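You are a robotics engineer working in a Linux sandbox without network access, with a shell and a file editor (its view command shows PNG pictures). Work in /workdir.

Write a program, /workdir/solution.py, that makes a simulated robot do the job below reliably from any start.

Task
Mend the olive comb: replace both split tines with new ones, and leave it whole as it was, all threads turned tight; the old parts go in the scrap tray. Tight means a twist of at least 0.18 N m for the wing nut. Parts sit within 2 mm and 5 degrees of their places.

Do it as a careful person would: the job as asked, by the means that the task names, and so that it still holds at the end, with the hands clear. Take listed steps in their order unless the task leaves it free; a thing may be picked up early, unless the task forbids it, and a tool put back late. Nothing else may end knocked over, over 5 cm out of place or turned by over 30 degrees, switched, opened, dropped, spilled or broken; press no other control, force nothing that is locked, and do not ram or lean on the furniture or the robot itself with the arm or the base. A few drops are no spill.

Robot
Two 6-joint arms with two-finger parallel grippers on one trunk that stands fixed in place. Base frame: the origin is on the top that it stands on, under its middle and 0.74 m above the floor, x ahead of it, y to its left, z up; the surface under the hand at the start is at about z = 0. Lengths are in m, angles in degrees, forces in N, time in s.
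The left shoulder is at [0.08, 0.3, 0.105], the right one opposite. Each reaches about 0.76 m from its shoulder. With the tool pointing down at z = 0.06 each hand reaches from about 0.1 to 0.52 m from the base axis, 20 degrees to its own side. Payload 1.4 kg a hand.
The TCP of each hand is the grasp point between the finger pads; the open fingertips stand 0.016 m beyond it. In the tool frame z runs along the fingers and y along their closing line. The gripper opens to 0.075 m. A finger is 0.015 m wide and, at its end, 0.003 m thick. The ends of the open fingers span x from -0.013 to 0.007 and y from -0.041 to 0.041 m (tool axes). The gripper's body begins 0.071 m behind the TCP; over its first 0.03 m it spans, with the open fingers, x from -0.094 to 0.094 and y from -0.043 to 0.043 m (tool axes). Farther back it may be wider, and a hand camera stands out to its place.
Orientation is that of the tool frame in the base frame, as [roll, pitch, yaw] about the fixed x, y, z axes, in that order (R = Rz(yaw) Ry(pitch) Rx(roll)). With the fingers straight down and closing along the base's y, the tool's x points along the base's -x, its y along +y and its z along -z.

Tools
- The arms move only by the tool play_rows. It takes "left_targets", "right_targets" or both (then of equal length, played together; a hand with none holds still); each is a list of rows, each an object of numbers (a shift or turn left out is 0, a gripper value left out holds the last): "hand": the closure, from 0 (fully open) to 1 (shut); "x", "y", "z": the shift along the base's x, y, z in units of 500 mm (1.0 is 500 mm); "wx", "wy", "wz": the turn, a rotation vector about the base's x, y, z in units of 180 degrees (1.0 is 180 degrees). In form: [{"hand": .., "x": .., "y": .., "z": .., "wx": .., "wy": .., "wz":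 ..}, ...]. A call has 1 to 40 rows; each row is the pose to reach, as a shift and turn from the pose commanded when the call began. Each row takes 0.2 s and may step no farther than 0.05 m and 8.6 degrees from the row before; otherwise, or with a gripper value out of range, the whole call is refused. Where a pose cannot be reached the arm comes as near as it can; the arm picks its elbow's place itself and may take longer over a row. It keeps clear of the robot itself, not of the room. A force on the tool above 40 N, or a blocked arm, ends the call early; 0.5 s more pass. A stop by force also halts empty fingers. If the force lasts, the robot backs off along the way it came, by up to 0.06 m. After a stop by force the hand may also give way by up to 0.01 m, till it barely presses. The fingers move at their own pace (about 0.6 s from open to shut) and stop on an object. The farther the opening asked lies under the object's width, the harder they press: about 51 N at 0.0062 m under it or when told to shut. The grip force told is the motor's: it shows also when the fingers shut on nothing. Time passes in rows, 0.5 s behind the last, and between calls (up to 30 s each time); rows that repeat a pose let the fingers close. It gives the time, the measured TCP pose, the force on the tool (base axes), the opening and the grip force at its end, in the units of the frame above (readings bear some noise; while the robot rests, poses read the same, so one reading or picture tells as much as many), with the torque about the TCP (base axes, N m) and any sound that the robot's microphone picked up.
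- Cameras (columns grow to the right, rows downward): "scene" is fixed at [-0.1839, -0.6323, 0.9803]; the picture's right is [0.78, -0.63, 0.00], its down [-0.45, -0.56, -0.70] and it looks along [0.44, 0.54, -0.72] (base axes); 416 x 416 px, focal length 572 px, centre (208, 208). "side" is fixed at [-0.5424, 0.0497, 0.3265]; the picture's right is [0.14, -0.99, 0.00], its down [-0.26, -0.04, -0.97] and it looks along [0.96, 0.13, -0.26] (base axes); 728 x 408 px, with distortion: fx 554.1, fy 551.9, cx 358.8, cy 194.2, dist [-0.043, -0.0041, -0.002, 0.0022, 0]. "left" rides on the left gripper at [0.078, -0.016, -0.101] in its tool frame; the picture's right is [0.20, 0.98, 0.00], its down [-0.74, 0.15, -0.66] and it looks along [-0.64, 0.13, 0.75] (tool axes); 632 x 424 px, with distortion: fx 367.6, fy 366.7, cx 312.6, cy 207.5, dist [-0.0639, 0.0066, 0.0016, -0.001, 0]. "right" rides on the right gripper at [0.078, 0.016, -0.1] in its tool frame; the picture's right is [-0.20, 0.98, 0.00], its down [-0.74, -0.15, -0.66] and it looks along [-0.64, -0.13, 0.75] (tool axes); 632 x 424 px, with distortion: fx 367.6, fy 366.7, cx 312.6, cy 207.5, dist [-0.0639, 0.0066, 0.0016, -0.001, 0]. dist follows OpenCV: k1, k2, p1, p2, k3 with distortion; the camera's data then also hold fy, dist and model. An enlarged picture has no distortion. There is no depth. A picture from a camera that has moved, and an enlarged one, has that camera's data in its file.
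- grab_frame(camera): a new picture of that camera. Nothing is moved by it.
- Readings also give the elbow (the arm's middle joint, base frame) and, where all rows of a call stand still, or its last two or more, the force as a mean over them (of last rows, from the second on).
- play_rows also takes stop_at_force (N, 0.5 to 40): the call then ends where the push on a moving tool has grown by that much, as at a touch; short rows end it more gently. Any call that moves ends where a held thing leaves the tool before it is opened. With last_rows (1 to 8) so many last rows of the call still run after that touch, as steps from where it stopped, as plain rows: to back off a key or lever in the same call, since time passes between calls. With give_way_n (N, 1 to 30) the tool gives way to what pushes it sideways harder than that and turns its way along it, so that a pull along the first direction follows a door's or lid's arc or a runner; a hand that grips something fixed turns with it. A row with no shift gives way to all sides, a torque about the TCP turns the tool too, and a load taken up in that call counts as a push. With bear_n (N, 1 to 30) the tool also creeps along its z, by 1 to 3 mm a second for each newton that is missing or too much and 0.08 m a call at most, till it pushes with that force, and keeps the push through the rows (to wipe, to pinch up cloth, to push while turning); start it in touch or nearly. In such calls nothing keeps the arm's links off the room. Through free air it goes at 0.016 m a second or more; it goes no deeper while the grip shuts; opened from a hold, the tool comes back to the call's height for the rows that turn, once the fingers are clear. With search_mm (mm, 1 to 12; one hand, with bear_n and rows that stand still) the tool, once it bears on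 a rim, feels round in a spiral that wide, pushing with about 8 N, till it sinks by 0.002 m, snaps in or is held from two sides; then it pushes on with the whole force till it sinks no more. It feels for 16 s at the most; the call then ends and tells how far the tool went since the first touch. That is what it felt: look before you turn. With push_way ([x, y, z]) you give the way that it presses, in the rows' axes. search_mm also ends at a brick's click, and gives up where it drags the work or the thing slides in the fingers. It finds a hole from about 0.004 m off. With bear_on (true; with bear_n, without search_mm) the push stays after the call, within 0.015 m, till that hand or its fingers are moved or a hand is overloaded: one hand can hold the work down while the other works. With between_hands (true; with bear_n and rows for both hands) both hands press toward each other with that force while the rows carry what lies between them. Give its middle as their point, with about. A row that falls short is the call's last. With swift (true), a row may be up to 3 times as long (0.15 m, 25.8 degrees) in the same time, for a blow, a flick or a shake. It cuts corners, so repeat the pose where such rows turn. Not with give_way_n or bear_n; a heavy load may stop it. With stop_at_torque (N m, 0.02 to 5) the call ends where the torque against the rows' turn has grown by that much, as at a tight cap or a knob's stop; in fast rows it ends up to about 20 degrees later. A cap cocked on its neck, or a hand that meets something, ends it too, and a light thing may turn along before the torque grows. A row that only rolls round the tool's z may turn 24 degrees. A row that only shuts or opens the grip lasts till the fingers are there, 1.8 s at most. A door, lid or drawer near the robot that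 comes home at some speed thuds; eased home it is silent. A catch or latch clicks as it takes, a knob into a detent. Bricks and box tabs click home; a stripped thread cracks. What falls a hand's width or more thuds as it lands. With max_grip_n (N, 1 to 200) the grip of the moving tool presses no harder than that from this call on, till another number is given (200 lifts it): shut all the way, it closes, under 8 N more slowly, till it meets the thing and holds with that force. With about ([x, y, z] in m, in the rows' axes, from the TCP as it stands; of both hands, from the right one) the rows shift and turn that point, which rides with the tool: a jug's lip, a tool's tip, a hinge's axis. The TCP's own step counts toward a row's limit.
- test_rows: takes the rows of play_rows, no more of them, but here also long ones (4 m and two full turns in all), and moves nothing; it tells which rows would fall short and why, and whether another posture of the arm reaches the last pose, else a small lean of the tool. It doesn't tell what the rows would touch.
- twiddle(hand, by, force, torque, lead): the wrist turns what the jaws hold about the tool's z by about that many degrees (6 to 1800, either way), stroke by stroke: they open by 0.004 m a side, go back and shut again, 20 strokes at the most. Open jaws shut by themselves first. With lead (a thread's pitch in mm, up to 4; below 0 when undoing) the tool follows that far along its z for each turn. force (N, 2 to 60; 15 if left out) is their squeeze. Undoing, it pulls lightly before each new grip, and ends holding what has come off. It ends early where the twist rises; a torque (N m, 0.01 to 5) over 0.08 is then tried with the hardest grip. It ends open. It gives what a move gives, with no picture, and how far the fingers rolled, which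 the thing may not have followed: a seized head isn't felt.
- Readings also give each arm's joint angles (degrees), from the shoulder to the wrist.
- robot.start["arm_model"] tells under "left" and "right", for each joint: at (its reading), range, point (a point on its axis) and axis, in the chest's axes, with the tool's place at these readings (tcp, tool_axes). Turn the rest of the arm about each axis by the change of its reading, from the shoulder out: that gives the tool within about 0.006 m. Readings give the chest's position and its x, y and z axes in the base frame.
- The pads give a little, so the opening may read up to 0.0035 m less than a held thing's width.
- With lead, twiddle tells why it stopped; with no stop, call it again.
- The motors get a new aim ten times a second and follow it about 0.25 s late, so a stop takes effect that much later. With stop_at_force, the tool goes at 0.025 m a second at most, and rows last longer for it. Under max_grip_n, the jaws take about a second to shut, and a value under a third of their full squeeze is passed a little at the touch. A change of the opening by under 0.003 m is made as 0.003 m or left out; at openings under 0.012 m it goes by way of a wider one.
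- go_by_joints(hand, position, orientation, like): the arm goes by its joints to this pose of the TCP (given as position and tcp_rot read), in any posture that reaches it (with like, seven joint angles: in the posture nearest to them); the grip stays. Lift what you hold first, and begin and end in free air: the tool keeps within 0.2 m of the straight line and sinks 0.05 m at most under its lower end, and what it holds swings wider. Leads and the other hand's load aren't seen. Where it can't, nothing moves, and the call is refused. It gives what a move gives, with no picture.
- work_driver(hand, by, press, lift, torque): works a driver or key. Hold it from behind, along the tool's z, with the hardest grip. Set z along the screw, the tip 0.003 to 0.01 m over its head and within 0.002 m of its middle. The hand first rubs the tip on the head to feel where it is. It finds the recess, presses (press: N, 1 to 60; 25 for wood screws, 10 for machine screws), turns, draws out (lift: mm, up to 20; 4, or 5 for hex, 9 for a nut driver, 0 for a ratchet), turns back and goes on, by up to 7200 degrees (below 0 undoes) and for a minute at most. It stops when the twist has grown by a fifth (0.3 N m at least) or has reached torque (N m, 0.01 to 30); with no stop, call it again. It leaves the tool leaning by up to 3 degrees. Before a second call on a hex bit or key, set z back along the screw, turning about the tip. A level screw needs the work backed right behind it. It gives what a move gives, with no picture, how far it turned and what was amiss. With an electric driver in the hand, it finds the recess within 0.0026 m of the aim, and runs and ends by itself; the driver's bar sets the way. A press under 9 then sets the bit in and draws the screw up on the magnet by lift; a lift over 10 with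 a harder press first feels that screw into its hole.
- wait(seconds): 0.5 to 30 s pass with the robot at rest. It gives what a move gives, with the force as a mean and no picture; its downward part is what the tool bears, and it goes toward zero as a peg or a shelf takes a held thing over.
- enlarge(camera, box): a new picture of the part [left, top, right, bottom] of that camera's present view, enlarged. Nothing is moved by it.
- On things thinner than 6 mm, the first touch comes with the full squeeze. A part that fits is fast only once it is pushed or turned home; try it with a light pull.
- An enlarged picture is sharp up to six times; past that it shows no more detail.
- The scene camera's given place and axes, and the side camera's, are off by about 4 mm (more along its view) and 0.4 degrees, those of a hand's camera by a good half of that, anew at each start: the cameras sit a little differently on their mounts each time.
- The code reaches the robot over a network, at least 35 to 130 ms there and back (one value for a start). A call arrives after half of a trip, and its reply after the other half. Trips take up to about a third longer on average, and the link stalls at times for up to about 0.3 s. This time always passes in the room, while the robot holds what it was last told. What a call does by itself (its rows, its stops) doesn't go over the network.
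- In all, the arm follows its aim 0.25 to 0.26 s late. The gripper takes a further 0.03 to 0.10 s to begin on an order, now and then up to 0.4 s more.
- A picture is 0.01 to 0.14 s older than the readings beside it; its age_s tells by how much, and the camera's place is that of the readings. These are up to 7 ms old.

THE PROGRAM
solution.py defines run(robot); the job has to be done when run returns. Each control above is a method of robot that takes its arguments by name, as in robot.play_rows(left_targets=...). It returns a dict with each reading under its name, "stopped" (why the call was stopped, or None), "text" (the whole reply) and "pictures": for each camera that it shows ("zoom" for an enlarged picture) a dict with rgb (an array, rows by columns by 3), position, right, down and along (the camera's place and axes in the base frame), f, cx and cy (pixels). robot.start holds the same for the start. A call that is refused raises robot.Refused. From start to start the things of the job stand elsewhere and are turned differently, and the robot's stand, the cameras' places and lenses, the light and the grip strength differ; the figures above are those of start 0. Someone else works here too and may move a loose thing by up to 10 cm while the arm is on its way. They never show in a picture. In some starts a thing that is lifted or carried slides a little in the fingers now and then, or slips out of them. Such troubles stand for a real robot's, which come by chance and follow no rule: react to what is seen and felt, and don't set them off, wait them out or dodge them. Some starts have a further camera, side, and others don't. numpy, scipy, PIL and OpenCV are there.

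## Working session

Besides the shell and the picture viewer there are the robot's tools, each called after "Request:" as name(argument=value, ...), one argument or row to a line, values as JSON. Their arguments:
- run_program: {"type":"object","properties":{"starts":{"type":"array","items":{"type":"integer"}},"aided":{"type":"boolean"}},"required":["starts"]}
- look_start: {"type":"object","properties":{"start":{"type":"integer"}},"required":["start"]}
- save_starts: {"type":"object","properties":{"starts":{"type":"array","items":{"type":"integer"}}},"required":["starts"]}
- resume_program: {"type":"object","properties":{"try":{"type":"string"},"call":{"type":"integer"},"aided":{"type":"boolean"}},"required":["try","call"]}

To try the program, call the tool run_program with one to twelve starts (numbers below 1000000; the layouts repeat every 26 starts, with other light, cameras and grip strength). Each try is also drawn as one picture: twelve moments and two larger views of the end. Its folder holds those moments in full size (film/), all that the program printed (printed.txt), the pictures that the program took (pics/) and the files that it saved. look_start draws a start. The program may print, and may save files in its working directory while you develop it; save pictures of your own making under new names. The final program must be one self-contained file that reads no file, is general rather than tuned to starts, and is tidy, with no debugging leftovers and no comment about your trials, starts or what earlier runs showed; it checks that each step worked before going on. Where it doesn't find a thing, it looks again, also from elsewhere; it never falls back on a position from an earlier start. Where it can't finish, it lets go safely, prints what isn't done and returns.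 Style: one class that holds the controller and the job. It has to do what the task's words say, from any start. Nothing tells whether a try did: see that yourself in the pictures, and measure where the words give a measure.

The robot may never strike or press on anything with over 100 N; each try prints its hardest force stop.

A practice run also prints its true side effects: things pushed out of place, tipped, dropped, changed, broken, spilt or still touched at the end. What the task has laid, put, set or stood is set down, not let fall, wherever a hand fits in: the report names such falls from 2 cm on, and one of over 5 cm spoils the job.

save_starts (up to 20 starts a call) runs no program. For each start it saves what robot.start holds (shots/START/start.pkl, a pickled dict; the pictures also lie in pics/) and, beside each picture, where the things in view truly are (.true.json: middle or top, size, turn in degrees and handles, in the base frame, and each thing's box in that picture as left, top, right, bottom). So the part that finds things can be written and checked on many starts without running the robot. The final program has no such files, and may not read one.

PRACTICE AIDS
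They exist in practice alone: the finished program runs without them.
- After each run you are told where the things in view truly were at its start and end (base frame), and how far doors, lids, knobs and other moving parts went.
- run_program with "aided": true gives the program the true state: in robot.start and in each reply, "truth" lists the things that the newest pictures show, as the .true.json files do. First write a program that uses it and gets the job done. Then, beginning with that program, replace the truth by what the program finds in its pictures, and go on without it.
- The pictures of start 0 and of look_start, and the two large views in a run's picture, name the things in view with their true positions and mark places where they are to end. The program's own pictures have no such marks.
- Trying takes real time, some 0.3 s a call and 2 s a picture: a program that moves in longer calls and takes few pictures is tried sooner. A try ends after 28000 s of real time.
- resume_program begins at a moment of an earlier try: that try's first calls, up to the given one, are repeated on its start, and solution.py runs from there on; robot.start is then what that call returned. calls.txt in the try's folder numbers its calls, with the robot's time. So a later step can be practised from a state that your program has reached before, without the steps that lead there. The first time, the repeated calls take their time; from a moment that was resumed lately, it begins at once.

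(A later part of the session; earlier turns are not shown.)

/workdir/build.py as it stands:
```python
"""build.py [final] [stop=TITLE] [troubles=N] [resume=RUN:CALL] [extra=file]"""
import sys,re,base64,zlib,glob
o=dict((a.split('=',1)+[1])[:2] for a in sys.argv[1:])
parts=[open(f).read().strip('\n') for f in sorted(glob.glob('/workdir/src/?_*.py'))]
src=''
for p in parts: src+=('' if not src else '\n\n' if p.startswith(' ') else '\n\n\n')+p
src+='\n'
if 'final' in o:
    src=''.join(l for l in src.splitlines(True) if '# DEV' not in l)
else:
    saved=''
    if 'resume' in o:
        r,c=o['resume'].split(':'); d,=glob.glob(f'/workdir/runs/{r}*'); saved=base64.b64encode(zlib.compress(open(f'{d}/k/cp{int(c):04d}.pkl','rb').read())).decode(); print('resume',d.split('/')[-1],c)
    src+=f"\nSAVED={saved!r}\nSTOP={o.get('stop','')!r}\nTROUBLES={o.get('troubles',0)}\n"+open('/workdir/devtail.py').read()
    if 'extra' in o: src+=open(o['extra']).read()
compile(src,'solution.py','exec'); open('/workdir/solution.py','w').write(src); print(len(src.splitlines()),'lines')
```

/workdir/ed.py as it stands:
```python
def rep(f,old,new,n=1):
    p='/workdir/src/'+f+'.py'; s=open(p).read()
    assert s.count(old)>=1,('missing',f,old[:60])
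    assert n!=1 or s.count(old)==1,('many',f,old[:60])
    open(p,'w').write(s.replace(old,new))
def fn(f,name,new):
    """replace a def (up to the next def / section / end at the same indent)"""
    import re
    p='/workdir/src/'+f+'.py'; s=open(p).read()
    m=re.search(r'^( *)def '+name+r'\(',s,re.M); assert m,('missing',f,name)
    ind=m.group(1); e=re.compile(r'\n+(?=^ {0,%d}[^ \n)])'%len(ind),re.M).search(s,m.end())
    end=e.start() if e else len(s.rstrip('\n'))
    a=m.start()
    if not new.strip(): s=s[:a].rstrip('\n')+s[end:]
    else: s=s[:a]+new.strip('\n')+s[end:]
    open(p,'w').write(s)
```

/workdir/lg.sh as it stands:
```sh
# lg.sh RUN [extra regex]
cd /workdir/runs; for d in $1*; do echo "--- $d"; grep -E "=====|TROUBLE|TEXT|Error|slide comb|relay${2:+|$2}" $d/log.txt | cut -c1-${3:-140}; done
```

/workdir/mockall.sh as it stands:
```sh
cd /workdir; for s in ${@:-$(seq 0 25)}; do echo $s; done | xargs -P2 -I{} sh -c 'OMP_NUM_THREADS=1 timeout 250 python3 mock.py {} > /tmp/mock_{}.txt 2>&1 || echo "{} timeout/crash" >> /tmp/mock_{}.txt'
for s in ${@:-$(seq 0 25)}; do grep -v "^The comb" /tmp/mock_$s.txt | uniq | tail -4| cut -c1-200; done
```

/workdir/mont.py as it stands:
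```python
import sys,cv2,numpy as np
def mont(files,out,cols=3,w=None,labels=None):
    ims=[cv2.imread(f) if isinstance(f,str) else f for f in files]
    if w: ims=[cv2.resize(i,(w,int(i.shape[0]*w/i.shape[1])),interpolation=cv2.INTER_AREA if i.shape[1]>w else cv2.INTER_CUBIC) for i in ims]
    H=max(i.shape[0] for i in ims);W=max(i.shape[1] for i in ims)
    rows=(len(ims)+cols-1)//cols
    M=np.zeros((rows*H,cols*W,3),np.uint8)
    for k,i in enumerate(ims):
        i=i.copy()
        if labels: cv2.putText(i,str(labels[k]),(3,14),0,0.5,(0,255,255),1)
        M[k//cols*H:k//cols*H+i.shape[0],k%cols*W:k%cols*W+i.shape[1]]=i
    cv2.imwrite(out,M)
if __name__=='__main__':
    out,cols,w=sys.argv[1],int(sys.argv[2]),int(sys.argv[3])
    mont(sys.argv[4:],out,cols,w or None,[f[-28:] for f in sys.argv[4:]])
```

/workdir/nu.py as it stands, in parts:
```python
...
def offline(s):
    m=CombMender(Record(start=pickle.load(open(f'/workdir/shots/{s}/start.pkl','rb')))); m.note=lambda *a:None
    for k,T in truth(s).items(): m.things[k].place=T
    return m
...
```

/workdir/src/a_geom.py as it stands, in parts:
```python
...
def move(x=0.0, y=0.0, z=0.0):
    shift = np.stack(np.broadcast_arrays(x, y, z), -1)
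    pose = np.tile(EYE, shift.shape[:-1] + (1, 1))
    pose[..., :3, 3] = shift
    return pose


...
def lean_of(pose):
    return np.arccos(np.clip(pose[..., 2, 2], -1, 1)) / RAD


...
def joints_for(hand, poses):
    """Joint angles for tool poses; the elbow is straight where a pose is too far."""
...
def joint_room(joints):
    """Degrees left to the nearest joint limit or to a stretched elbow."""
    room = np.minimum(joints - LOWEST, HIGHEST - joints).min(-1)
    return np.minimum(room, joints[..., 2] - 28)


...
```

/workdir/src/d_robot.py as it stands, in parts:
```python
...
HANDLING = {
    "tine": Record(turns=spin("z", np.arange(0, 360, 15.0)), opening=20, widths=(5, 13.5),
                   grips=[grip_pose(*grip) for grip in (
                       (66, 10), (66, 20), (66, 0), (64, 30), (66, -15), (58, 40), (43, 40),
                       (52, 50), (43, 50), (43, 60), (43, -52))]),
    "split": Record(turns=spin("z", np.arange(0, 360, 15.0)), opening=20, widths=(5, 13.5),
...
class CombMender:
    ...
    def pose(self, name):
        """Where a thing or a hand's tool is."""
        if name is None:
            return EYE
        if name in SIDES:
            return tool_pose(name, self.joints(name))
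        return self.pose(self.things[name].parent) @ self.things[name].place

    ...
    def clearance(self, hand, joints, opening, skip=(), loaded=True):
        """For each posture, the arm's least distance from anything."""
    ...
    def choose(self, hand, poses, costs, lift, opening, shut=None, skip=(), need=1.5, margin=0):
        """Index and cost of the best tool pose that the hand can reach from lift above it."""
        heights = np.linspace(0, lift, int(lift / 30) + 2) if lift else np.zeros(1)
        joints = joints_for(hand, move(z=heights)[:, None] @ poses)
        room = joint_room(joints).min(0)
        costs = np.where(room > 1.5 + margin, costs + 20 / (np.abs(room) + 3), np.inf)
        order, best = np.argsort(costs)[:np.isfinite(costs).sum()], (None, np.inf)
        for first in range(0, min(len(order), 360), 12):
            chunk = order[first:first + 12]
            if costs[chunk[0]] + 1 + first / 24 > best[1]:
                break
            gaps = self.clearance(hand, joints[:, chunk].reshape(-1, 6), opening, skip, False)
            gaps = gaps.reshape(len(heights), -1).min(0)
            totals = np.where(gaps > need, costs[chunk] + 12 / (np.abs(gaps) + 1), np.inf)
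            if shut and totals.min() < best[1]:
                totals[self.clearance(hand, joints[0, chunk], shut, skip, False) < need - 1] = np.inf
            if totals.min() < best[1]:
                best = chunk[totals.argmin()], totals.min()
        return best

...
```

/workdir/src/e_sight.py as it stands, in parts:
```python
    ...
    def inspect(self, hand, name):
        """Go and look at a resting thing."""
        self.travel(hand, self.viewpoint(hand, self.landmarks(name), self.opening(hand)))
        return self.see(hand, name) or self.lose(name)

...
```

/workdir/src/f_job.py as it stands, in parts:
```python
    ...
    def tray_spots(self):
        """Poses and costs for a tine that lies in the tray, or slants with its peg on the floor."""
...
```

```bash
cd /workdir && cat > t.py <<'E'
from nu import *
for s in (6,14):
    m=offline(s); t=time.time(); P,c=m.tray_spots(); print(s,len(P),'%.1fs'%(time.time()-t))
    for g,(hh,tt) in zip(HANDLING['split'].grips,((60, 52), (43, 50), (62, 40), (64, 28), (66, 12), (43, 70), (43, 90))):
        q=joints_for('right',P@g); ok=joint_room(q)>2.5; q=q[ok]
        cl=m.clearance('right',q,20,(),False) if len(q) else np.zeros(0)
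        k=cl>1.5
        tk=[(joint_room(joints_for('right',move(z=np.array([0,50.]))[:,None]@(m.pose(n)@HANDLING['split'].turns@g))).min(0)>2.5).sum() for n in('tine 2','tine 5')]
        print(' ',hh,tt,'reach',ok.sum(),'clear',k.sum(),'best lean',lean_of(P[ok][k]).max().round() if k.any() else cl.max(initial=-99).round(1),'take',tk)
E
python3 t.py
```

```text
6 3140 0.5s
  60 52 reach 1252 clear 128 best lean 74.0 take [np.int64(10), np.int64(11)]
  43 50 reach 1284 clear 78 best lean 71.0 take [np.int64(11), np.int64(11)]
  62 40 reach 1369 clear 171 best lean 69.0 take [np.int64(11), np.int64(11)]
  64 28 reach 1378 clear 256 best lean 61.0 take [np.int64(12), np.int64(11)]
  66 12 reach 1155 clear 177 best lean 60.0 take [np.int64(12), np.int64(9)]
  43 70 reach 1014 clear 148 best lean 61.0 take [np.int64(10), np.int64(10)]
  43 90 reach 934 clear 293 best lean 70.0 take [np.int64(1), np.int64(2)]
14 2481 0.3s
  60 52 reach 1176 clear 75 best lean 38.0 take [np.int64(9), np.int64(8)]
  43 50 reach 1206 clear 41 best lean 36.0 take [np.int64(10), np.int64(8)]
  62 40 reach 1244 clear 110 best lean 42.0 take [np.int64(8), np.int64(6)]
  64 28 reach 1179 clear 136 best lean 60.0 take [np.int64(6), np.int64(0)]
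  66 12 reach 961 clear 130 best lean 60.0 take [np.int64(0), np.int64(0)]
  43 70 reach 990 clear 68 best lean 45.0 take [np.int64(10), np.int64(9)]
  43 90 reach 909 clear 225 best lean 54.0 take [np.int64(8), np.int64(8)]
```

```bash
cd /workdir && cat > e1.py <<'E'
from ed import *
rep('d_robot','''        for first in range(0, min(len(order), 360), 12):
            chunk = order[first:first + 12]
            if costs[chunk[0]] + 1 + first / 24 > best[1]:
                break
''','''        for rank, chunk in enumerate(np.split(order[:1500], [12, 24, 48, 96, 200, 400, 700, 1100])):
            if not len(chunk) or costs[chunk[0]] + 1 + rank ** 2 / 3 > best[1]:
                break
''')
E
python3 e1.py; timeout 570 bash mockall.sh 14 6 15 8 | cut -c1-230
```

```text
14 Pr[ 222 -439] slide[-32.  -6.  13.] l18:2.6 l6:2.4 l/2 r/3 (49) r/0 (36) l/1 l/1 l/2 l18:2.6 l/0 l18:2.6 l6:2.4 l/0 l6:2.4 l18:2.6 sim 673 cpu 46
6 Pl[292 213] slide[-10.  -7.  -9.] r18:3.2 r18:2.3 r/0 r/2 (72) r/3 (61) r/1 r/1 r/0 r18:3.2 r/0 r18:3.2 r18:2.3 r/0 r18:2.3 r18:3.2 sim 630 cpu 49
15 Pl[308 301] r18:3.2 r6:3.8 r/0 r/0 (77) r/0 (71) r/1 r/1 r/0 r18:3.2 r/0 r18:3.2 r6:3.8 r/0 r6:3.8 r18:3.2 sim 642 cpu 13
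8 Pr[ 273 -302] slide[-19.   1.   3.] l6:2.5 l18:3.4 l/1 l/0 (81) l/3 (64) l/5 l/3 l/1 l6:2.5 l/0 l6:2.5 l18:3.4 l/0 l18:3.4 l6:2.5 sim 663 cpu 13
```

```bash
cd /workdir && python3 build.py troubles=6
```

```text
2032 lines
```

Request:
run_program(
  starts=[31,33,37,32,42,47,40,27],
  aided=true,
)

```text
start 31: the program ran to its end; ended at 606 s after 477 calls; force stops 0; side effects: comb keeper is still touched; picture: runs/028_start31/film.png
truly, at the start (base frame, m): olive comb middle [0.236, 0.16, 0.026], turned -167.0 degrees; tine middle [0.351, 0.187, 0.058], turned -167.0 degrees; tine middle [0.559, 0.382, 0.054], turned -135.0 degrees; tine middle [0.304, 0.176, 0.058], turned -167.0 degrees; tine middle [0.281, 0.17, 0.058], turned -167.0 degrees; tine middle [0.523, 0.346, 0.054], turned -135.0 degrees; tine middle [0.234, 0.159, 0.058], turned -167.0 degrees; keeper bar middle [0.293, 0.173, 0.036], turned -167.0 degrees; wing nut middle [0.395, 0.197, 0.053], turned -167.0 degrees; wing nut middle [0.191, 0.149, 0.053], turned -167.0 degrees; split tine middle [0.328, 0.181, 0.058], turned -167.0 degrees; split tine middle [0.258, 0.165, 0.058], turned -167.0 degrees; scrap tray top [0.266, -0.13, 0.004], turned -143.0 degrees; scrap tray middle [0.266, -0.13, 0.014], turned -143.0 degrees; leaflet middle [0.608, 0.015, 0.133], turned -133.0 degrees
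truly, at the end (base frame, m): olive comb middle [0.254, 0.168, 0.026], turned -160.0 degrees; tine middle [0.365, 0.208, 0.058], turned -174.0 degrees; tine middle [0.342, 0.2, 0.058], turned 124.0 degrees; tine middle [0.319, 0.192, 0.058], turned -145.0 degrees; tine middle [0.297, 0.184, 0.058], turned 174.0 degrees; tine middle [0.274, 0.175, 0.058], turned 143.0 degrees; tine middle [0.252, 0.167, 0.058], turned 174.0 degrees; keeper bar middle [0.202, 0.466, 0.162], turned 50.0 degrees; wing nut middle [0.267, 0.269, 0.011], turned -156.0 degrees; wing nut middle [0.336, 0.08, 0.011], turned 166.0 degrees; split tine middle [0.258, -0.106, 0.01], turned -86.0 degrees; split tine middle [0.253, -0.126, 0.01], turned -84.0 degrees; scrap tray top [0.266, -0.13, 0.004], turned -143.0 degrees; scrap tray middle [0.266, -0.13, 0.014], turned -143.0 degrees
Trouble: the left hand cannot get into place
Trouble: the comb is not where it was
Trouble: the comb is not where it was
Trouble: no way to put the bar in place
Trouble: the comb is not where it was
Trouble: no way to put the bar in place
Trouble: no way to put the bar in place
stopped for study

start 33: the program ran to its end; ended at 763 s after 517 calls; force stops 0; side effects: comb nut is still touched; picture: runs/028_start33/film.png
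truly, at the start (base frame, m): olive comb middle [0.236, 0.238, 0.026], turned -120.0 degrees; tine middle [0.295, 0.34, 0.058], turned -120.0 degrees; tine middle [0.225, 0.615, 0.054], turned -90.0 degrees; tine middle [0.271, 0.299, 0.058], turned -120.0 degrees; tine middle [0.259, 0.278, 0.058], turned -120.0 degrees; tine middle [0.225, 0.565, 0.054], turned -90.0 degrees; tine middle [0.235, 0.236, 0.058], turned -120.0 degrees; keeper bar middle [0.265, 0.288, 0.036], turned -120.0 degrees; wing nut middle [0.318, 0.379, 0.053], turned -120.0 degrees; wing nut middle [0.212, 0.197, 0.053], turned -120.0 degrees; split tine middle [0.283, 0.319, 0.058], turned -120.0 degrees; split tine middle [0.247, 0.257, 0.058], turned -120.0 degrees; scrap tray top [0.193, -0.039, 0.004], turned -91.0 degrees; leaflet middle [0.526, 0.344, 0.133], turned -93.0 degrees; scrap tray middle [0.193, -0.039, 0.014], turned -91.0 degrees
truly, at the end (base frame, m): olive comb middle [0.253, 0.242, 0.025], turned -123.0 degrees; tine middle [0.318, 0.341, 0.058], turned -124.0 degrees; tine middle [0.265, 0.261, 0.058], turned -176.0 degrees; tine middle [0.292, 0.301, 0.058], turned -115.0 degrees; tine middle [0.279, 0.281, 0.058], turned -109.0 degrees; tine middle [0.305, 0.321, 0.058], turned 164.0 degrees; tine middle [0.252, 0.241, 0.058], turned -129.0 degrees; keeper bar middle [0.286, 0.291, 0.036], turned -123.0 degrees; wing nut middle [0.342, 0.379, 0.054], turned 118.0 degrees; wing nut middle [0.228, 0.203, 0.053], turned 163.0 degrees; split tine middle [0.219, -0.057, 0.01], turned -44.0 degrees; split tine middle [0.184, -0.032, 0.01], turned 87.0 degrees; scrap tray top [0.193, -0.039, 0.004], turned -91.0 degrees; scrap tray middle [0.193, -0.039, 0.014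], turned -91.0 degrees; leaflet middle [0.526, 0.344, 0.133], turned -93.0 degrees
Trouble: the left hand cannot get into place
Trouble: the left arm was stopped: None
Trouble: the left arm was stopped: None
Trouble: the left arm was stopped: None
Trouble: the left arm was stopped: None
Trouble: the left arm was stopped: None
Trouble: the left arm was stopped: None
stopped for study

start 37: the program ran to its end; ended at 62 s after 118 calls; force stops 0; side effects: none; picture: runs/028_start37/film.png
truly, at the start (base frame, m): olive comb middle [0.242, 0.003, 0.026], turned -74.0 degrees; tine middle [0.209, 0.116, 0.058], turned -74.0 degrees; tine middle [0.275, 0.265, 0.054], turned -90.0 degrees; tine middle [0.222, 0.07, 0.058], turned -74.0 degrees; tine middle [0.229, 0.047, 0.058], turned -74.0 degrees; tine middle [0.275, 0.215, 0.054], turned -90.0 degrees; tine middle [0.243, 0.001, 0.058], turned -74.0 degrees; keeper bar middle [0.226, 0.059, 0.036], turned -74.0 degrees; wing nut middle [0.196, 0.16, 0.053], turned -74.0 degrees; wing nut middle [0.255, -0.042, 0.053], turned -74.0 degrees; split tine middle [0.215, 0.093, 0.058], turned -74.0 degrees; split tine middle [0.236, 0.024, 0.058], turned -74.0 degrees; scrap tray top [0.324, -0.366, 0.004], turned -59.0 degrees; scrap tray middle [0.324, -0.366, 0.014], turned -59.0 degrees; leaflet middle [0.609, -0.01, 0.133], turned -91.0 degrees
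truly, at the end (base frame, m): olive comb middle [0.242, 0.003, 0.026], turned -74.0 degrees; tine middle [0.209, 0.116, 0.058], turned -74.0 degrees; tine middle [0.275, 0.265, 0.054], turned -90.0 degrees; tine middle [0.222, 0.07, 0.058], turned -74.0 degrees; tine middle [0.229, 0.047, 0.058], turned -74.0 degrees; tine middle [0.275, 0.215, 0.054], turned -90.0 degrees; tine middle [0.243, 0.001, 0.058], turned -74.0 degrees; keeper bar middle [0.226, 0.059, 0.036], turned -74.0 degrees; wing nut middle [0.196, 0.16, 0.053], turned -74.0 degrees; wing nut middle [0.255, -0.042, 0.053], turned -74.0 degrees; split tine middle [0.215, 0.093, 0.058], turned -74.0 degrees; split tine middle [0.236, 0.024, 0.058], turned -74.0 degrees; scrap tray top [0.324, -0.366, 0.004], turned -59.0 degrees; scrap tray middle [0.324, -0.366, 0.014], turned -59.0 degrees; leaflet middle [0.621, -0.013, 0.133], turned -93.0 degrees
Trouble: the leaflet is not where it was
Trouble: the left camera cannot be brought to look
Trouble: the leaflet is not where it was
Trouble: the leaflet is not where it was
Trouble: the left arm was stopped: None
Trouble: the left camera cannot be brought to look
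Trouble: the left camera cannot be brought to look
stopped for study

start 32: the program ran to its end; ended at 889 s after 641 calls; force stops 0; side effects: none; picture: runs/028_start32/film.png
truly, at the start (base frame, m): olive comb middle [0.403, -0.051, 0.026], turned -21.0 degrees; tine middle [0.293, -0.009, 0.058], turned -21.0 degrees; tine middle [0.135, -0.025, 0.054], turned 0.0 degrees; tine middle [0.338, -0.026, 0.058], turned -21.0 degrees; tine middle [0.36, -0.035, 0.058], turned -21.0 degrees; tine middle [0.185, -0.025, 0.054], turned 0.0 degrees; tine middle [0.405, -0.052, 0.058], turned -21.0 degrees; keeper bar middle [0.349, -0.03, 0.036], turned -21.0 degrees; wing nut middle [0.251, 0.008, 0.053], turned -21.0 degrees; wing nut middle [0.447, -0.068, 0.053], turned -21.0 degrees; split tine middle [0.316, -0.017, 0.058], turned -21.0 degrees; split tine middle [0.383, -0.043, 0.058], turned -21.0 degrees; scrap tray top [0.717, -0.124, 0.004], turned 1.0 degrees; leaflet middle [0.584, 0.258, 0.133], turned 2.0 degrees; scrap tray middle [0.717, -0.124, 0.014], turned 1.0 degrees
truly, at the end (base frame, m): olive comb middle [0.401, -0.051, 0.026], turned -25.0 degrees; tine middle [0.294, -0.002, 0.058], turned -26.0 degrees; tine middle [0.316, -0.012, 0.058], turned -10.0 degrees; tine middle [0.338, -0.022, 0.058], turned -23.0 degrees; tine middle [0.36, -0.032, 0.058], turned -38.0 degrees; tine middle [0.381, -0.042, 0.058], turned -31.0 degrees; tine middle [0.403, -0.052, 0.058], turned -25.0 degrees; keeper bar middle [0.349, -0.027, 0.036], turned -25.0 degrees; wing nut middle [0.253, 0.016, 0.053], turned 137.0 degrees; wing nut middle [0.444, -0.071, 0.053], turned -66.0 degrees; split tine middle [0.714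, -0.102, 0.01], turned 172.0 degrees; split tine middle [0.744, -0.139, 0.01], turned 62.0 degrees; scrap tray top [0.717, -0.124, 0.004], turned 1.0 degrees; leaflet middle [0.58, 0.236, 0.133], turned 7.0 degrees
Trouble: the comb is not where it was
The comb is mended.

start 42: the program ran to its end; ended at 828 s after 589 calls; force stops 0; side effects: none; picture: runs/028_start42/film.png
truly, at the start (base frame, m): olive comb middle [0.345, -0.107, 0.026], turned -12.0 degrees; tine middle [0.23, -0.084, 0.058], turned -12.0 degrees; tine middle [0.078, 0.099, 0.054], turned -45.0 degrees; tine middle [0.277, -0.093, 0.058], turned -12.0 degrees; tine middle [0.3, -0.098, 0.058], turned -12.0 degrees; tine middle [0.113, 0.064, 0.054], turned -45.0 degrees; tine middle [0.347, -0.108, 0.058], turned -12.0 degrees; keeper bar middle [0.289, -0.096, 0.036], turned -12.0 degrees; wing nut middle [0.186, -0.075, 0.053], turned -12.0 degrees; wing nut middle [0.391, -0.117, 0.053], turned -12.0 degrees; split tine middle [0.253, -0.089, 0.058], turned -12.0 degrees; split tine middle [0.324, -0.103, 0.058], turned -12.0 degrees; scrap tray top [0.478, -0.424, 0.004], turned -42.0 degrees; scrap tray middle [0.478, -0.424, 0.014], turned -42.0 degrees; leaflet middle [0.554, 0.066, 0.133], turned -45.0 degrees
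truly, at the end (base frame, m): olive comb middle [0.317, -0.114, 0.026], turned -9.0 degrees; tine middle [0.201, -0.096, 0.058], turned -4.0 degrees; tine middle [0.295, -0.11, 0.058], turned -84.0 degrees; tine middle [0.248, -0.103, 0.058], turned -9.0 degrees; tine middle [0.272, -0.106, 0.058], turned -9.0 degrees; tine middle [0.225, -0.099, 0.058], turned -39.0 degrees; tine middle [0.319, -0.114, 0.058], turned -12.0 degrees; keeper bar middle [0.26, -0.104, 0.036], turned -9.0 degrees; wing nut middle [0.156, -0.089, 0.053], turned 165.0 degrees; wing nut middle [0.364, -0.121, 0.053], turned 7.0 degrees; split tine middle [0.488, -0.424, 0.01], turned -19.0 degrees; split tine middle [0.467, -0.437, 0.01], turned -94.0 degrees; scrap tray top [0.478, -0.424, 0.004], turned -42.0 degrees; leaflet middle [0.554, 0.066, 0.133], turned -45.0 degrees
The comb is mended.

start 47: the program ran to its end; ended at 558 s after 411 calls; force stops 0; side effects: comb keeper is still touched; picture: runs/028_start47/film.png
truly, at the start (base frame, m): olive comb middle [0.256, 0.29, 0.026], turned -81.0 degrees; tine middle [0.237, 0.407, 0.058], turned -81.0 degrees; tine middle [0.225, 0.615, 0.054], turned -90.0 degrees; tine middle [0.245, 0.359, 0.058], turned -81.0 degrees; tine middle [0.249, 0.336, 0.058], turned -81.0 degrees; tine middle [0.225, 0.565, 0.054], turned -90.0 degrees; tine middle [0.256, 0.288, 0.058], turned -81.0 degrees; keeper bar middle [0.247, 0.347, 0.036], turned -81.0 degrees; wing nut middle [0.229, 0.451, 0.053], turned -81.0 degrees; wing nut middle [0.264, 0.244, 0.053], turned -81.0 degrees; split tine middle [0.241, 0.383, 0.058], turned -81.0 degrees; split tine middle [0.252, 0.312, 0.058], turned -81.0 degrees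; scrap tray top [0.232, -0.018, 0.004], turned -120.0 degrees; scrap tray middle [0.232, -0.018, 0.014], turned -120.0 degrees; leaflet middle [0.51, 0.438, 0.133], turned -98.0 degrees
truly, at the end (base frame, m): olive comb middle [0.243, 0.359, 0.026], turned -77.0 degrees; tine middle [0.218, 0.474, 0.058], turned -63.0 degrees; tine middle [0.239, 0.381, 0.058], turned -122.0 degrees; tine middle [0.228, 0.427, 0.058], turned -60.0 degrees; tine middle [0.233, 0.404, 0.058], turned -62.0 degrees; tine middle [0.223, 0.451, 0.058], turned -150.0 degrees; tine middle [0.244, 0.357, 0.058], turned -63.0 degrees; keeper bar middle [0.185, 0.497, 0.13], turned -75.0 degrees; wing nut middle [0.316, 0.473, 0.011], turned -58.0 degrees; wing nut middle [0.325, 0.585, 0.011], turned 36.0 degrees; split tine middle [0.225, -0.018, 0.01], turned -108.0 degrees; split tine middle [0.255, -0.039, 0.01], turned 117.0 degrees; scrap tray top [0.232, -0.018, 0.004], turned -120.0 degrees; leaflet middle [0.51, 0.438, 0.133], turned -98.0 degrees; scrap tray middle [0.232, -0.018, 0.014], turned -120.0 degrees
Trouble: the comb is not where it was
Trouble: the left arm was stopped: stopped in row 12 (left hand): the arm was blocked; the commanded pose is now the measured one
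Trouble: the left arm was stopped: None
Trouble: the comb is not where it was
Trouble: no way to put the bar in place
Trouble: no way to put the bar in place
Trouble: no way to put the bar in place
stopped for study

start 40: the program ran to its end; ended at 885 s after 622 calls; force stops 0; side effects: none; picture: runs/028_start40/film.png
truly, at the start (base frame, m): olive comb middle [0.448, 0.104, 0.026], turned -9.0 degrees; tine middle [0.332, 0.122, 0.058], turned -9.0 degrees; tine middle [0.235, -0.025, 0.054], turned 0.0 degrees; tine middle [0.379, 0.115, 0.058], turned -9.0 degrees; tine middle [0.403, 0.111, 0.058], turned -9.0 degrees; tine middle [0.285, -0.025, 0.054], turned 0.0 degrees; tine middle [0.45, 0.104, 0.058], turned -9.0 degrees; keeper bar middle [0.391, 0.113, 0.036], turned -9.0 degrees; wing nut middle [0.287, 0.129, 0.053], turned -9.0 degrees; wing nut middle [0.495, 0.097, 0.053], turned -9.0 degrees; split tine middle [0.355, 0.119, 0.058], turned -9.0 degrees; split tine middle [0.426, 0.108, 0.058], turned -9.0 degrees; scrap tray top [0.746, -0.133, 0.004], turned 30.0 degrees; leaflet middle [0.569, 0.288, 0.133], turned -5.0 degrees; scrap tray middle [0.746, -0.133, 0.014], turned 30.0 degrees
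truly, at the end (base frame, m): olive comb middle [0.443, 0.104, 0.026], turned -10.0 degrees; tine middle [0.327, 0.124, 0.058], turned -9.0 degrees; tine middle [0.421, 0.108, 0.058], turned -35.0 degrees; tine middle [0.374, 0.116, 0.058], turned -8.0 degrees; tine middle [0.398, 0.112, 0.058], turned -8.0 degrees; tine middle [0.35, 0.12, 0.058], turned -23.0 degrees; tine middle [0.445, 0.104, 0.058], turned -6.0 degrees; keeper bar middle [0.386, 0.114, 0.036], turned -9.0 degrees; wing nut middle [0.283, 0.131, 0.053], turned 21.0 degrees; wing nut middle [0.49, 0.096, 0.053], turned 137.0 degrees; split tine middle [0.715, -0.069, 0.01], turned 110.0 degrees; split tine middle [0.717, -0.118, 0.01], turned -32.0 degrees; scrap tray top [0.746, -0.133, 0.004], turned 30.0 degrees; leaflet middle [0.569, 0.288, 0.133], turned -5.0 degrees
The comb is mended.

start 27: the program ran to its end; ended at 808 s after 555 calls; force stops 0; side effects: none; picture: runs/028_start27/film.png
truly, at the start (base frame, m): olive comb middle [0.219, 0.046, 0.026], turned -128.0 degrees; tine middle [0.292, 0.139, 0.058], turned -128.0 degrees; tine middle [0.225, 0.315, 0.054], turned -90.0 degrees; tine middle [0.262, 0.101, 0.058], turned -128.0 degrees; tine middle [0.248, 0.082, 0.058], turned -128.0 degrees; tine middle [0.225, 0.265, 0.054], turned -90.0 degrees; tine middle [0.218, 0.045, 0.058], turned -128.0 degrees; keeper bar middle [0.255, 0.092, 0.036], turned -128.0 degrees; wing nut middle [0.32, 0.174, 0.053], turned -128.0 degrees; wing nut middle [0.19, 0.009, 0.053], turned -128.0 degrees; split tine middle [0.277, 0.12, 0.058], turned -128.0 degrees; split tine middle [0.233, 0.064, 0.058], turned -128.0 degrees; scrap tray top [0.24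, -0.379, 0.004], turned -72.0 degrees; scrap tray middle [0.24, -0.379, 0.014], turned -72.0 degrees; leaflet middle [0.526, -0.059, 0.133], turned -94.0 degrees
truly, at the end (base frame, m): olive comb middle [0.208, 0.057, 0.026], turned -134.0 degrees; tine middle [0.289, 0.142, 0.058], turned -133.0 degrees; tine middle [0.223, 0.073, 0.058], turned -177.0 degrees; tine middle [0.256, 0.108, 0.058], turned -132.0 degrees; tine middle [0.24, 0.09, 0.058], turned -132.0 degrees; tine middle [0.273, 0.125, 0.058], turned -148.0 degrees; tine middle [0.206, 0.055, 0.058], turned -128.0 degrees; keeper bar middle [0.248, 0.099, 0.036], turned -133.0 degrees; wing nut middle [0.32, 0.175, 0.053], turned 2.0 degrees; wing nut middle [0.176, 0.023, 0.052], turned 139.0 degrees; split tine middle [0.224, -0.376, 0.01], turned 109.0 degrees; split tine middle [0.256, -0.375, 0.018], turned -47.0 degrees; scrap tray top [0.24, -0.379, 0.004], turned -72.0 degrees; scrap tray middle [0.24, -0.379, 0.014], turned -72.0 degrees; leaflet middle [0.526, -0.059, 0.133], turned -94.0 degrees
The comb is mended.
```

```bash
cd /workdir
bash lg.sh 028 "" 190 | grep -v "===== \(take off\|scrap\|set the\|find\)" | sed 's/time_s.*//' | cut -c1-170
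```

```text
--- 028_start27
256 392 ===== fit the first spare cpu 34
284 418 ===== fit the second spare cpu 36
310 444 ===== fit the bar cpu 37
333 468 ===== run down the first nut cpu 38
406 597 ===== tighten the second nut cpu 41
543 792 ===== tighten the first nut cpu 47
554 805 ===== put the comb back in its place cpu 47
555 808 ===== end
--- 028_start31
26 24 slide comb by [11. -9.  1.]
234 367 ===== fit the first spare cpu 22
281 412 ===== fit the second spare cpu 26
309 440 ===== fit the bar cpu 27
312 444 TROUBLE RuntimeError: the left hand cannot get into place ['insist', 'fit', 'pick', 'approach']
376 508 TROUBLE RuntimeError: the comb is not where it was ['insist', 'fit', 'insert', 'hover', 'see', 'lose']
447 582 TROUBLE RuntimeError: the comb is not where it was ['insist', 'fit', 'insert', 'hover', 'see', 'lose']
449 586 TROUBLE RuntimeError: no way to put the bar in place ['insist', 'recover', 'lay_down', 'bring']
466 597 TROUBLE RuntimeError: the comb is not where it was ['insist', 'fit', 'insert', 'hover', 'see', 'lose']
477 605 TROUBLE RuntimeError: no way to put the bar in place ['insist', 'fit', 'bring']
477 605 TROUBLE RuntimeError: no way to put the bar in place ['insist', 'fit', 'bring']
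477 605 ===== end
--- 028_start32
99 150 TROUBLE RuntimeError: the comb is not where it was ['insist', 'lay_aside', 'undo', 'comes_off', 'see', 'lose']
259 392 ===== fit the first spare cpu 32
303 435 ===== fit the second spare cpu 34
342 472 ===== fit the bar cpu 37
365 496 ===== run down the first nut cpu 38
458 640 ===== tighten the second nut cpu 42
597 836 ===== tighten the first nut cpu 48
639 881 ===== put the comb back in its place cpu 49
641 889 ===== end
--- 028_start33
27 24 slide comb by [14.  5. -0.]
115 173 slide comb by [14. -5. -1.]
249 379 ===== fit the first spare cpu 22
252 384 TROUBLE RuntimeError: the left hand cannot get into place ['insist', 'fit', 'pick', 'approach']
282 414 ===== fit the second spare cpu 26
302 434 ===== fit the bar cpu 27
326 459 ===== run down the first nut cpu 28
393 583 ===== tighten the second nut cpu 32
462 707 TEXT None 
462 707 TROUBLE RuntimeError: the left arm was stopped: None ['insist', 'fit_nut', 'do_up', 'tighten', 'play', 'send']
475 721 TEXT None 
475 721 TROUBLE RuntimeError: the left arm was stopped: None ['insist', 'fit_nut', 'do_up', 'tighten', 'play', 'send']
489 734 TEXT None 
489 734 TROUBLE RuntimeError: the left arm was stopped: None ['insist', 'fit_nut', 'do_up', 'tighten', 'play', 'send']
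498 744 TEXT None 
498 744 TROUBLE RuntimeError: the left arm was stopped: None ['insist', 'fit_nut', 'do_up', 'tighten', 'play', 'send']
508 754 TEXT None 
508 754 TROUBLE RuntimeError: the left arm was stopped: None ['insist', 'fit_nut', 'do_up', 'tighten', 'play', 'send']
517 763 TEXT None 
517 763 TROUBLE RuntimeError: the left arm was stopped: None ['insist', 'fit_nut', 'do_up', 'tighten', 'play', 'send']
517 763 ===== end
--- 028_start37
44 31 TROUBLE RuntimeError: the leaflet is not where it was ['insist', 'survey', 'inspect', 'see', 'lose']
61 33 TROUBLE RuntimeError: the left camera cannot be brought to look ['insist', 'survey', 'inspect', 'viewpoint']
76 43 TROUBLE RuntimeError: the leaflet is not where it was ['insist', 'survey', 'inspect', 'see', 'lose']
93 51 TROUBLE RuntimeError: the leaflet is not where it was ['insist', 'survey', 'inspect', 'see', 'lose']
94 53 TEXT None 
94 53 TROUBLE RuntimeError: the left arm was stopped: None ['insist', 'recover', 'grip', 'send']
109 55 TROUBLE RuntimeError: the left camera cannot be brought to look ['insist', 'survey', 'inspect', 'viewpoint']
118 60 TROUBLE RuntimeError: the left camera cannot be brought to look ['insist', 'survey', 'inspect', 'viewpoint']
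118 60 ===== end
--- 028_start40
27 24 slide comb by [-54. -14.  15.]
275 431 ===== fit the first spare cpu 69
317 470 ===== fit the second spare cpu 72
359 511 ===== fit the bar cpu 75
390 541 ===== run down the first nut cpu 77
460 667 ===== tighten the second nut cpu 81
588 846 ===== tighten the first nut cpu 85
611 873 ===== put the comb back in its place cpu 86
622 885 ===== end
--- 028_start42
185 301 slide comb by [-14.   6.   1.]
254 379 ===== fit the first spare cpu 24
289 414 ===== fit the second spare cpu 26
322 445 ===== fit the bar cpu 28
358 482 ===== run down the first nut cpu 30
434 615 ===== tighten the second nut cpu 34
568 798 ===== tighten the first nut cpu 39
588 822 ===== put the comb back in its place cpu 40
589 828 ===== end
--- 028_start47
231 369 ===== fit the first spare cpu 22
274 416 ===== fit the second spare cpu 26
304 448 ===== fit the bar cpu 28
360 501 TROUBLE RuntimeError: the comb is not where it was ['insist', 'fit', 'insert', 'hover', 'see', 'lose']
366 509 TEXT stopped in row 12 (left hand): the arm was blocked; the commanded pose is now the measured one 
366 509 TROUBLE RuntimeError: the left arm was stopped: stopped in row 12 (left hand): the arm was blocked; the commanded pose is now the measured one ['insist', 'fit', '
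369 514 TEXT None 
380 524 TEXT None 
380 524 TROUBLE RuntimeError: the left arm was stopped: None ['insist', 'fit', 'insert', 'hover', 'play', 'send']
406 553 TROUBLE RuntimeError: the comb is not where it was ['insist', 'fit', 'bring', 'approach', 'see', 'lose']
409 556 TROUBLE RuntimeError: no way to put the bar in place ['insist', 'fit', 'bring']
410 557 TROUBLE RuntimeError: no way to put the bar in place ['insist', 'fit', 'bring']
411 558 TROUBLE RuntimeError: no way to put the bar in place ['insist', 'recover', 'lay_down', 'bring']
411 558 ===== end
```

```bash
cd /workdir && awk '$1>=309 && $1<=378' runs/028_start31/log.txt | cut -c1-130 | grep -v "spot\|True" | head -60; ls runs/028_start31/k | awk -F. '$1>=318 && $1<=378 && $2=="jpg"{printf "%s ",$1}'
```

```text
309 440 match left second spare q 0.82 n 119 [-0.1  0.1 -0.6  0.1 -0.9  0. ] False
309 440 ===== fit the bar cpu 27
309 440 pick bar left cost 7.6 rank 0
311 444 match left bar q 0.06 n 236 [-1.3 -0.2 -0.2 -0.   0.   0.3] False
312 444 match left bar q 0.73 n 203 [-4.9  0.1  1.9  0.3  0.2  1. ] False
312 444 match left bar q 0.73 n 204 [ 5.7 -0.9  1.9 -0.3 -0.2  1.4] False
312 444 match left bar q 0.52 n 256 [-5.5  0.2  1.8 -0.3 -0.2  1. ] False
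312 444 TROUBLE RuntimeError: the left hand cannot get into place ['insist', 'fit', 'pick', 'approach']
314 447 pick bar left cost 9.1 rank 0
316 448 match left bar q 0.79 n 235 [ 3.3  2.3  2.1 -0.1 -0.5  0.5] False
320 453 closed on bar 33.7
322 455 closed on bar 33.7
322 455 put bar lean 0 cost 0.0
324 458 match left bar q 0.70 n 201 [-1.2  1.1  0.3 -0.  -0.   0.1] False
325 458 match left comb q 0.85 n 25 [-0.  -1.9 -0.  -0.1  0.  -0.2] False
326 460 closed on bar 33.7
328 462 match left bar q 0.74 n 203 [ 0.   0.1  0.2  0.  -0.5 -0.1] False
329 462 match left comb q 0.00 n 0 [-0.  0. -0.  0.  0.  0.] False
329 462 hover [ 9.8  8.8 41.3  9.8  9.  44.8]
331 465 match left comb q 0.65 n 295 [ 3.1  0.9  1.8  1.3 -1.1  0.7] False
331 465 hover [ 0.2  1.2 -5.   0.2 -2.1 -6.5]
333 467 match left comb q 0.63 n 258 [-2.1 -2.2  1.7  0.4 -0.3  1.3] False
333 467 hover [ 1.3  2.6 -5.7  1.2 -2.3 -2.4]
335 470 match left bar q 0.70 n 132 [0.1 0.1 0.2 0.5 0.3 0.2] False
336 470 match left comb q 0.63 n 262 [-1.  -0.5  0.9 -0.3 -0.3  1.1] False
336 470 hover [ 1.9  2.3 -1.9  1.9 -0.6 -2.3]
338 473 match left comb q 0.65 n 251 [-0.5 -0.8  1.3 -0.5 -0.4 -0.2] False
338 473 hover [ 1.9  0.8  1.3  1.9 -0.2  1.3]
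340 475 match left comb q 0.60 n 264 [-1.3 -0.6  1.6 -0.4 -0.2  0.4] False
340 475 hover [ 2.2  0.8 -2.   2.2 -0.2  0.5]
342 478 match left bar q 0.73 n 128 [-0.   0.1  0.2  0.5  0.1 -0. ] False
343 478 match left comb q 0.60 n 262 [-0.5 -1.2  1.7 -0.6 -0.2  0.8] False
343 478 hover [ 2.2  2.  -1.8  2.2 -0.5 -0.7]
345 480 match left comb q 0.57 n 258 [-1.1 -0.4  1.6 -0.4 -0.2  0.2] False
345 480 hover [ 2.1  1.3  1.5  2.1 -0.4  1.9]
347 483 match left comb q 0.55 n 262 [-0.7 -0.3  1.5 -0.2 -0.1  0.2] False
348 483 match left comb q 0.14 n 31 [ 1.5 -2.   0.8 -0.1 -0.1  0.9] False
348 483 hover [ 2.3  1.1 -0.2  2.2 -0.2  1.1]
350 486 match left bar q 0.77 n 148 [ 0.1  0.1  0.   0.3  0.  -0. ] False
351 486 match left comb q 0.55 n 269 [-0.7 -1.7  1.7 -0.5 -0.1  0.3] False
352 486 hover [ 2.2  1.  -1.1  2.2  0.6  0.2]
353 488 sinks 12 [-0.1 -0.1 -6.6  0.1  0.3 -0. ] [1.3, -0.9, 8.4]
354 488 match left bar q 0.70 n 154 [-0.   0.1  0.1  0.2  0.2 -0. ] False
355 488 match left comb q 0.51 n 285 [-1.  -0.6  1.  -0.8  0.   0.3] False
356 488 match left comb q 0.44 n 261 [-1.8 -2.6  0.4  1.2  0.4 -2.1] False
356 488 match left comb q 0.45 n 273 [ 0.8  1.7  1.  -1.5 -0.6 -2.5] False
356 488 bias [ 2.8  1.2 20.5] [-0.3 -0.1 -0.5]
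358 492 match left bar q 0.75 n 154 [-0.  -0.  -0.   0.   0.1  0. ] False
359 492 match left comb q 0.53 n 265 [ 0.8 -0.   1.6 -0.7 -0.3  0.7] False
360 492 hover [ 2.4  1.6 -0.5  2.4 -0.7 -0.2]
362 496 match left comb q 0.51 n 261 [-1.1 -0.2  1.3 -0.3 -0.2  0.3] False
363 496 hover [ 2.9  1.3 -0.2  2.9 -0.5  2.9]
365 499 match left comb q 0.50 n 279 [-1.  -1.5  0.5 -0.7 -0.3  0.2] False
366 499 hover [ 3.2  1.5 -2.4  3.2  0.5 -0.7]
368 502 match left bar q 0.73 n 157 [ 0.  0.  0. -0.  0. -0.] False
369 502 match left comb q 0.52 n 267 [-0.8 -0.4  1.9 -0.6 -0.3  0.9] False
370 502 hover [ 2.5  2.2 -1.3  2.5 -1.   0.8]
372 505 match left comb q 0.52 n 252 [-1.5 -1.2  0.8 -0.8 -0.2  1. ] False
373 505 hover [ 3.1  3.1  1.8  3.  -0.8  3. ]
375 508 match left comb q 0.46 n 262 [-3.3 -1.6 -0.4 -0.7 -0.2  0.8] False
0324 0325 0328 0329 0331 0333 0335 0336 0338 0340 0342 0343 0345 0347 0348 0350 0351 0352 0354 0355 0356 0358 0359 0360 0362 0363 0365 0366 0368 0369 0370 0372 0373 0375 0376 
```

```bash
cd /workdir && K=runs/028_start31/k; python3 mont.py v/a.png 3 480 $K/0311.jpg $K/0325.jpg $K/0329.jpg $K/0331.jpg $K/0345.jpg $K/0350.jpg; python3 - <<'E'
import pickle
log=pickle.load(open('/workdir/runs/028_start31/calls.pkl','rb'))
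for n,k,a,r in log:
    if n in(309,322,325,329,331,333,338,345,351,360,375):
        print(n,[(t['name'][:5],[round(c*1000) for c in t['centre']],t['yaw'],t['tilt']) for t in r['truth'] if t['name'] in('olive comb','keeper bar')])
E
```

```text
309 [('olive', [247, 162, 26], -164.0, 0), ('keepe', [444, 87, 6], -126.0, 0)]
322 [('olive', [247, 162, 26], -164.0, 0), ('keepe', [502, 118, 45], -125.0, 0)]
325 [('olive', [247, 162, 26], -164.0, 0), ('keepe', [308, 175, 118], 16.0, 0)]
329 [('olive', [246, 162, 26], -164.0, 0), ('keepe', [299, 178, 67], 16.0, 4)]
331 [('olive', [246, 162, 26], -164.0, 0), ('keepe', [304, 180, 57], 16.0, 0)]
333 [('olive', [246, 162, 26], -164.0, 0), ('keepe', [304, 180, 58], 17.0, 2)]
338 [('olive', [246, 162, 26], -164.0, 0), ('keepe', [305, 181, 64], 19.0, 0)]
345 [('olive', [247, 163, 26], -163.0, 0), ('keepe', [305, 183, 64], 19.0, 1)]
351 [('olive', [248, 165, 26], -162.0, 0), ('keepe', [306, 185, 62], 20.0, 1)]
360 [('olive', [248, 165, 26], -162.0, 0), ('keepe', [307, 185, 61], 21.0, 1)]
375 [('olive', [252, 170, 26], -160.0, 0), ('keepe', [310, 191, 61], 24.0, 1)]
```

View /workdir/v/a.png

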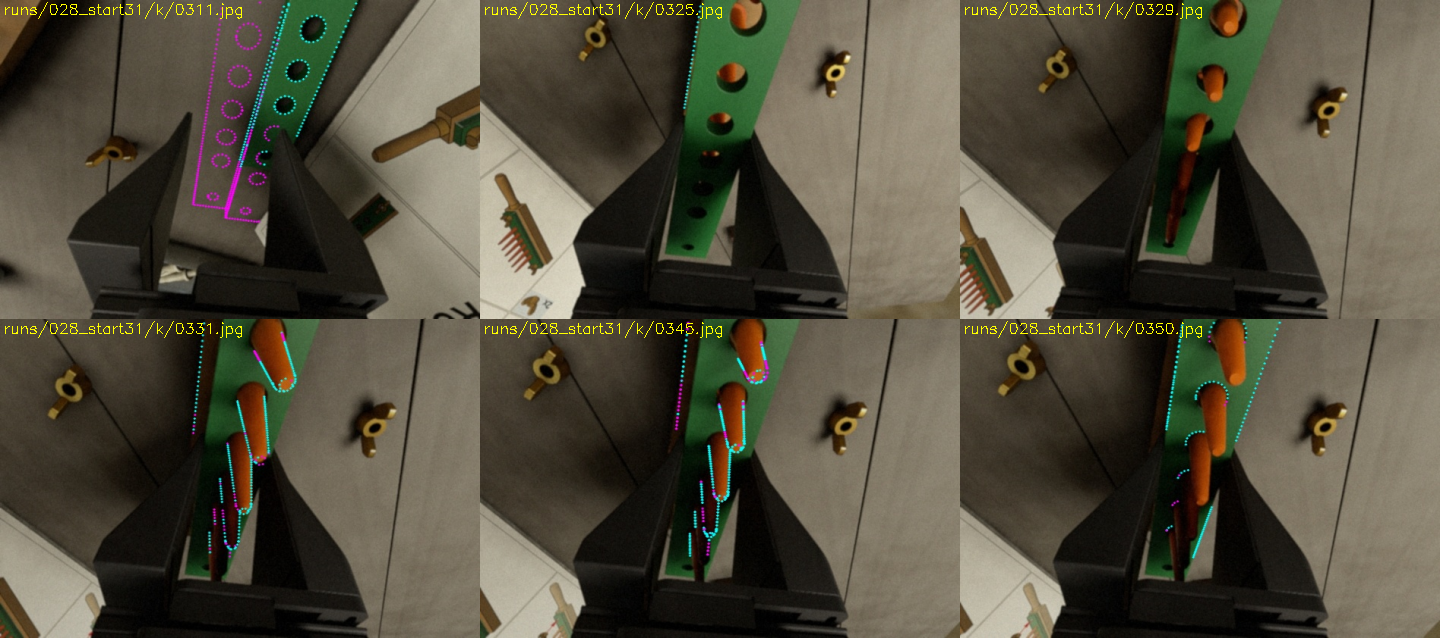

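```bash
cd /workdir && for d in runs/028*; do echo -n "${d#*start}: "; awk '/===== (fit|run|tighten)/{printf " | %s ",$6} / hover /{printf "h"} / sinks /{printf "S"} / bias /{printf "!"}' $d/log.txt; echo; done; grep -h " bias " runs/028*/log.txt | cut -c1-80 | head -20; awk '$1>=304 && $1<=411' runs/028_start47/log.txt | grep -v "spot\|True\|match left bar" | cut -c1-110 | head -24
```

```text
27:  | first hhSS | second hhSS | bar hhSS | the hhS | second hS | first 
31:  | first hhhhhhhhhSS | second hhhSS | bar hhhhhhhhhhS!hhhhhhhhhhhhhhhS!hhhhhhhhhhS!hhh
32:  | first hhhhhhhhhSS | second hhhhhS!hSS | bar hhSS | the hS | second hhhS | first 
33:  | first hhhSS | second hSS | bar hSS | the hhS | second hhS
37: 
40:  | first hhhS!hhhSS | second hhhhhhhhhSS | bar hhhhSS | the hhS | second hS | first 
42:  | first hhhhhSS | second hhhhhSS | bar hhhS!hhSS | the hhS | second hhS | first 
47:  | first hhhhhhhhhSS | second hhhhhSS | bar hhhhhhhhhhS!hhhh
356 488 bias [ 2.8  1.2 20.5] [-0.3 -0.1 -0.5]
412 544 bias [10.5  8.1 70.9] [0. 0. 0.]
439 574 bias [-0.7 14.5 70.2] [0. 0. 0.]
332 463 bias [0.7 1.  8.8] [0. 0. 0.]
303 457 bias [-0.3 -0.9  9. ] [0. 0. 0.]
346 470 bias [ 0.7  0.4 14.8] [0. 0. 0.]
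347 489 bias [ 2.5  1.3 20.2] [-0.5 -0.1 -0.8]
304 448 match left second spare q 0.81 n 162 [ 0.1  0.2 -0.2  0.1 -0.4 -0. ] False
304 448 ===== fit the bar cpu 28
304 448 pick bar left cost 6.5 rank 0
311 456 closed on bar 33.7
313 458 closed on bar 33.7
313 458 put bar lean 0 cost 0.0
316 461 match left comb q 0.84 n 25 [ 0.   0.2  0.   0.  -0.   0.4] False
319 462 match left comb q 0.85 n 26 [-0.   0.3  0.   0.   0.  -0.3] False
320 463 closed on bar 33.7
323 466 match left comb q 0.78 n 267 [ 0.4 -1.  -2.3 -0.6 -0.6 -0. ] False
323 466 hover [ 0.3 -0.3  3.7  0.3 -0.3  1. ]
325 468 match left comb q 0.78 n 287 [-1.3  0.1 -2.  -0.1 -1.1  0.1] False
325 468 hover [ 0.6 -0.4 -0.5  0.6 -0.3 -2.3]
327 471 match left comb q 0.79 n 260 [-1.7  0.1 -2.  -0.4 -0.8 -0.2] False
327 471 hover [ 1.6 -0.1 -0.9  1.6 -0.1  1.4]
330 473 match left comb q 0.74 n 294 [ 1.1  0.4 -1.7  1.2 -1.4 -0.1] False
330 473 hover [ 0.9  0.5  0.2  0.8  0.3 -1. ]
332 476 match left comb q 0.68 n 248 [ 0.8 -0.7  0.9  0.3 -0.3  0.5] False
332 476 hover [-1.4  0.4 -5.  -1.5 -1.4  0.6]
334 478 match left comb q 0.78 n 259 [-1.2 -0.3 -1.9 -0.6 -0.8  0.3] False
334 478 hover [ 1.3  0.1  4.4  1.3 -0.5  0.7]
337 480 match left comb q 0.75 n 281 [-0.6  0.2 -1.7  0.3 -1.2  0.3] False
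337 480 hover [1.1 1.5 0.3 1.1 0.2 0. ]
339 482 match left comb q 0.74 n 258 [-1.5 -0.5 -1.6  0.4 -0.6  0.7] False
```

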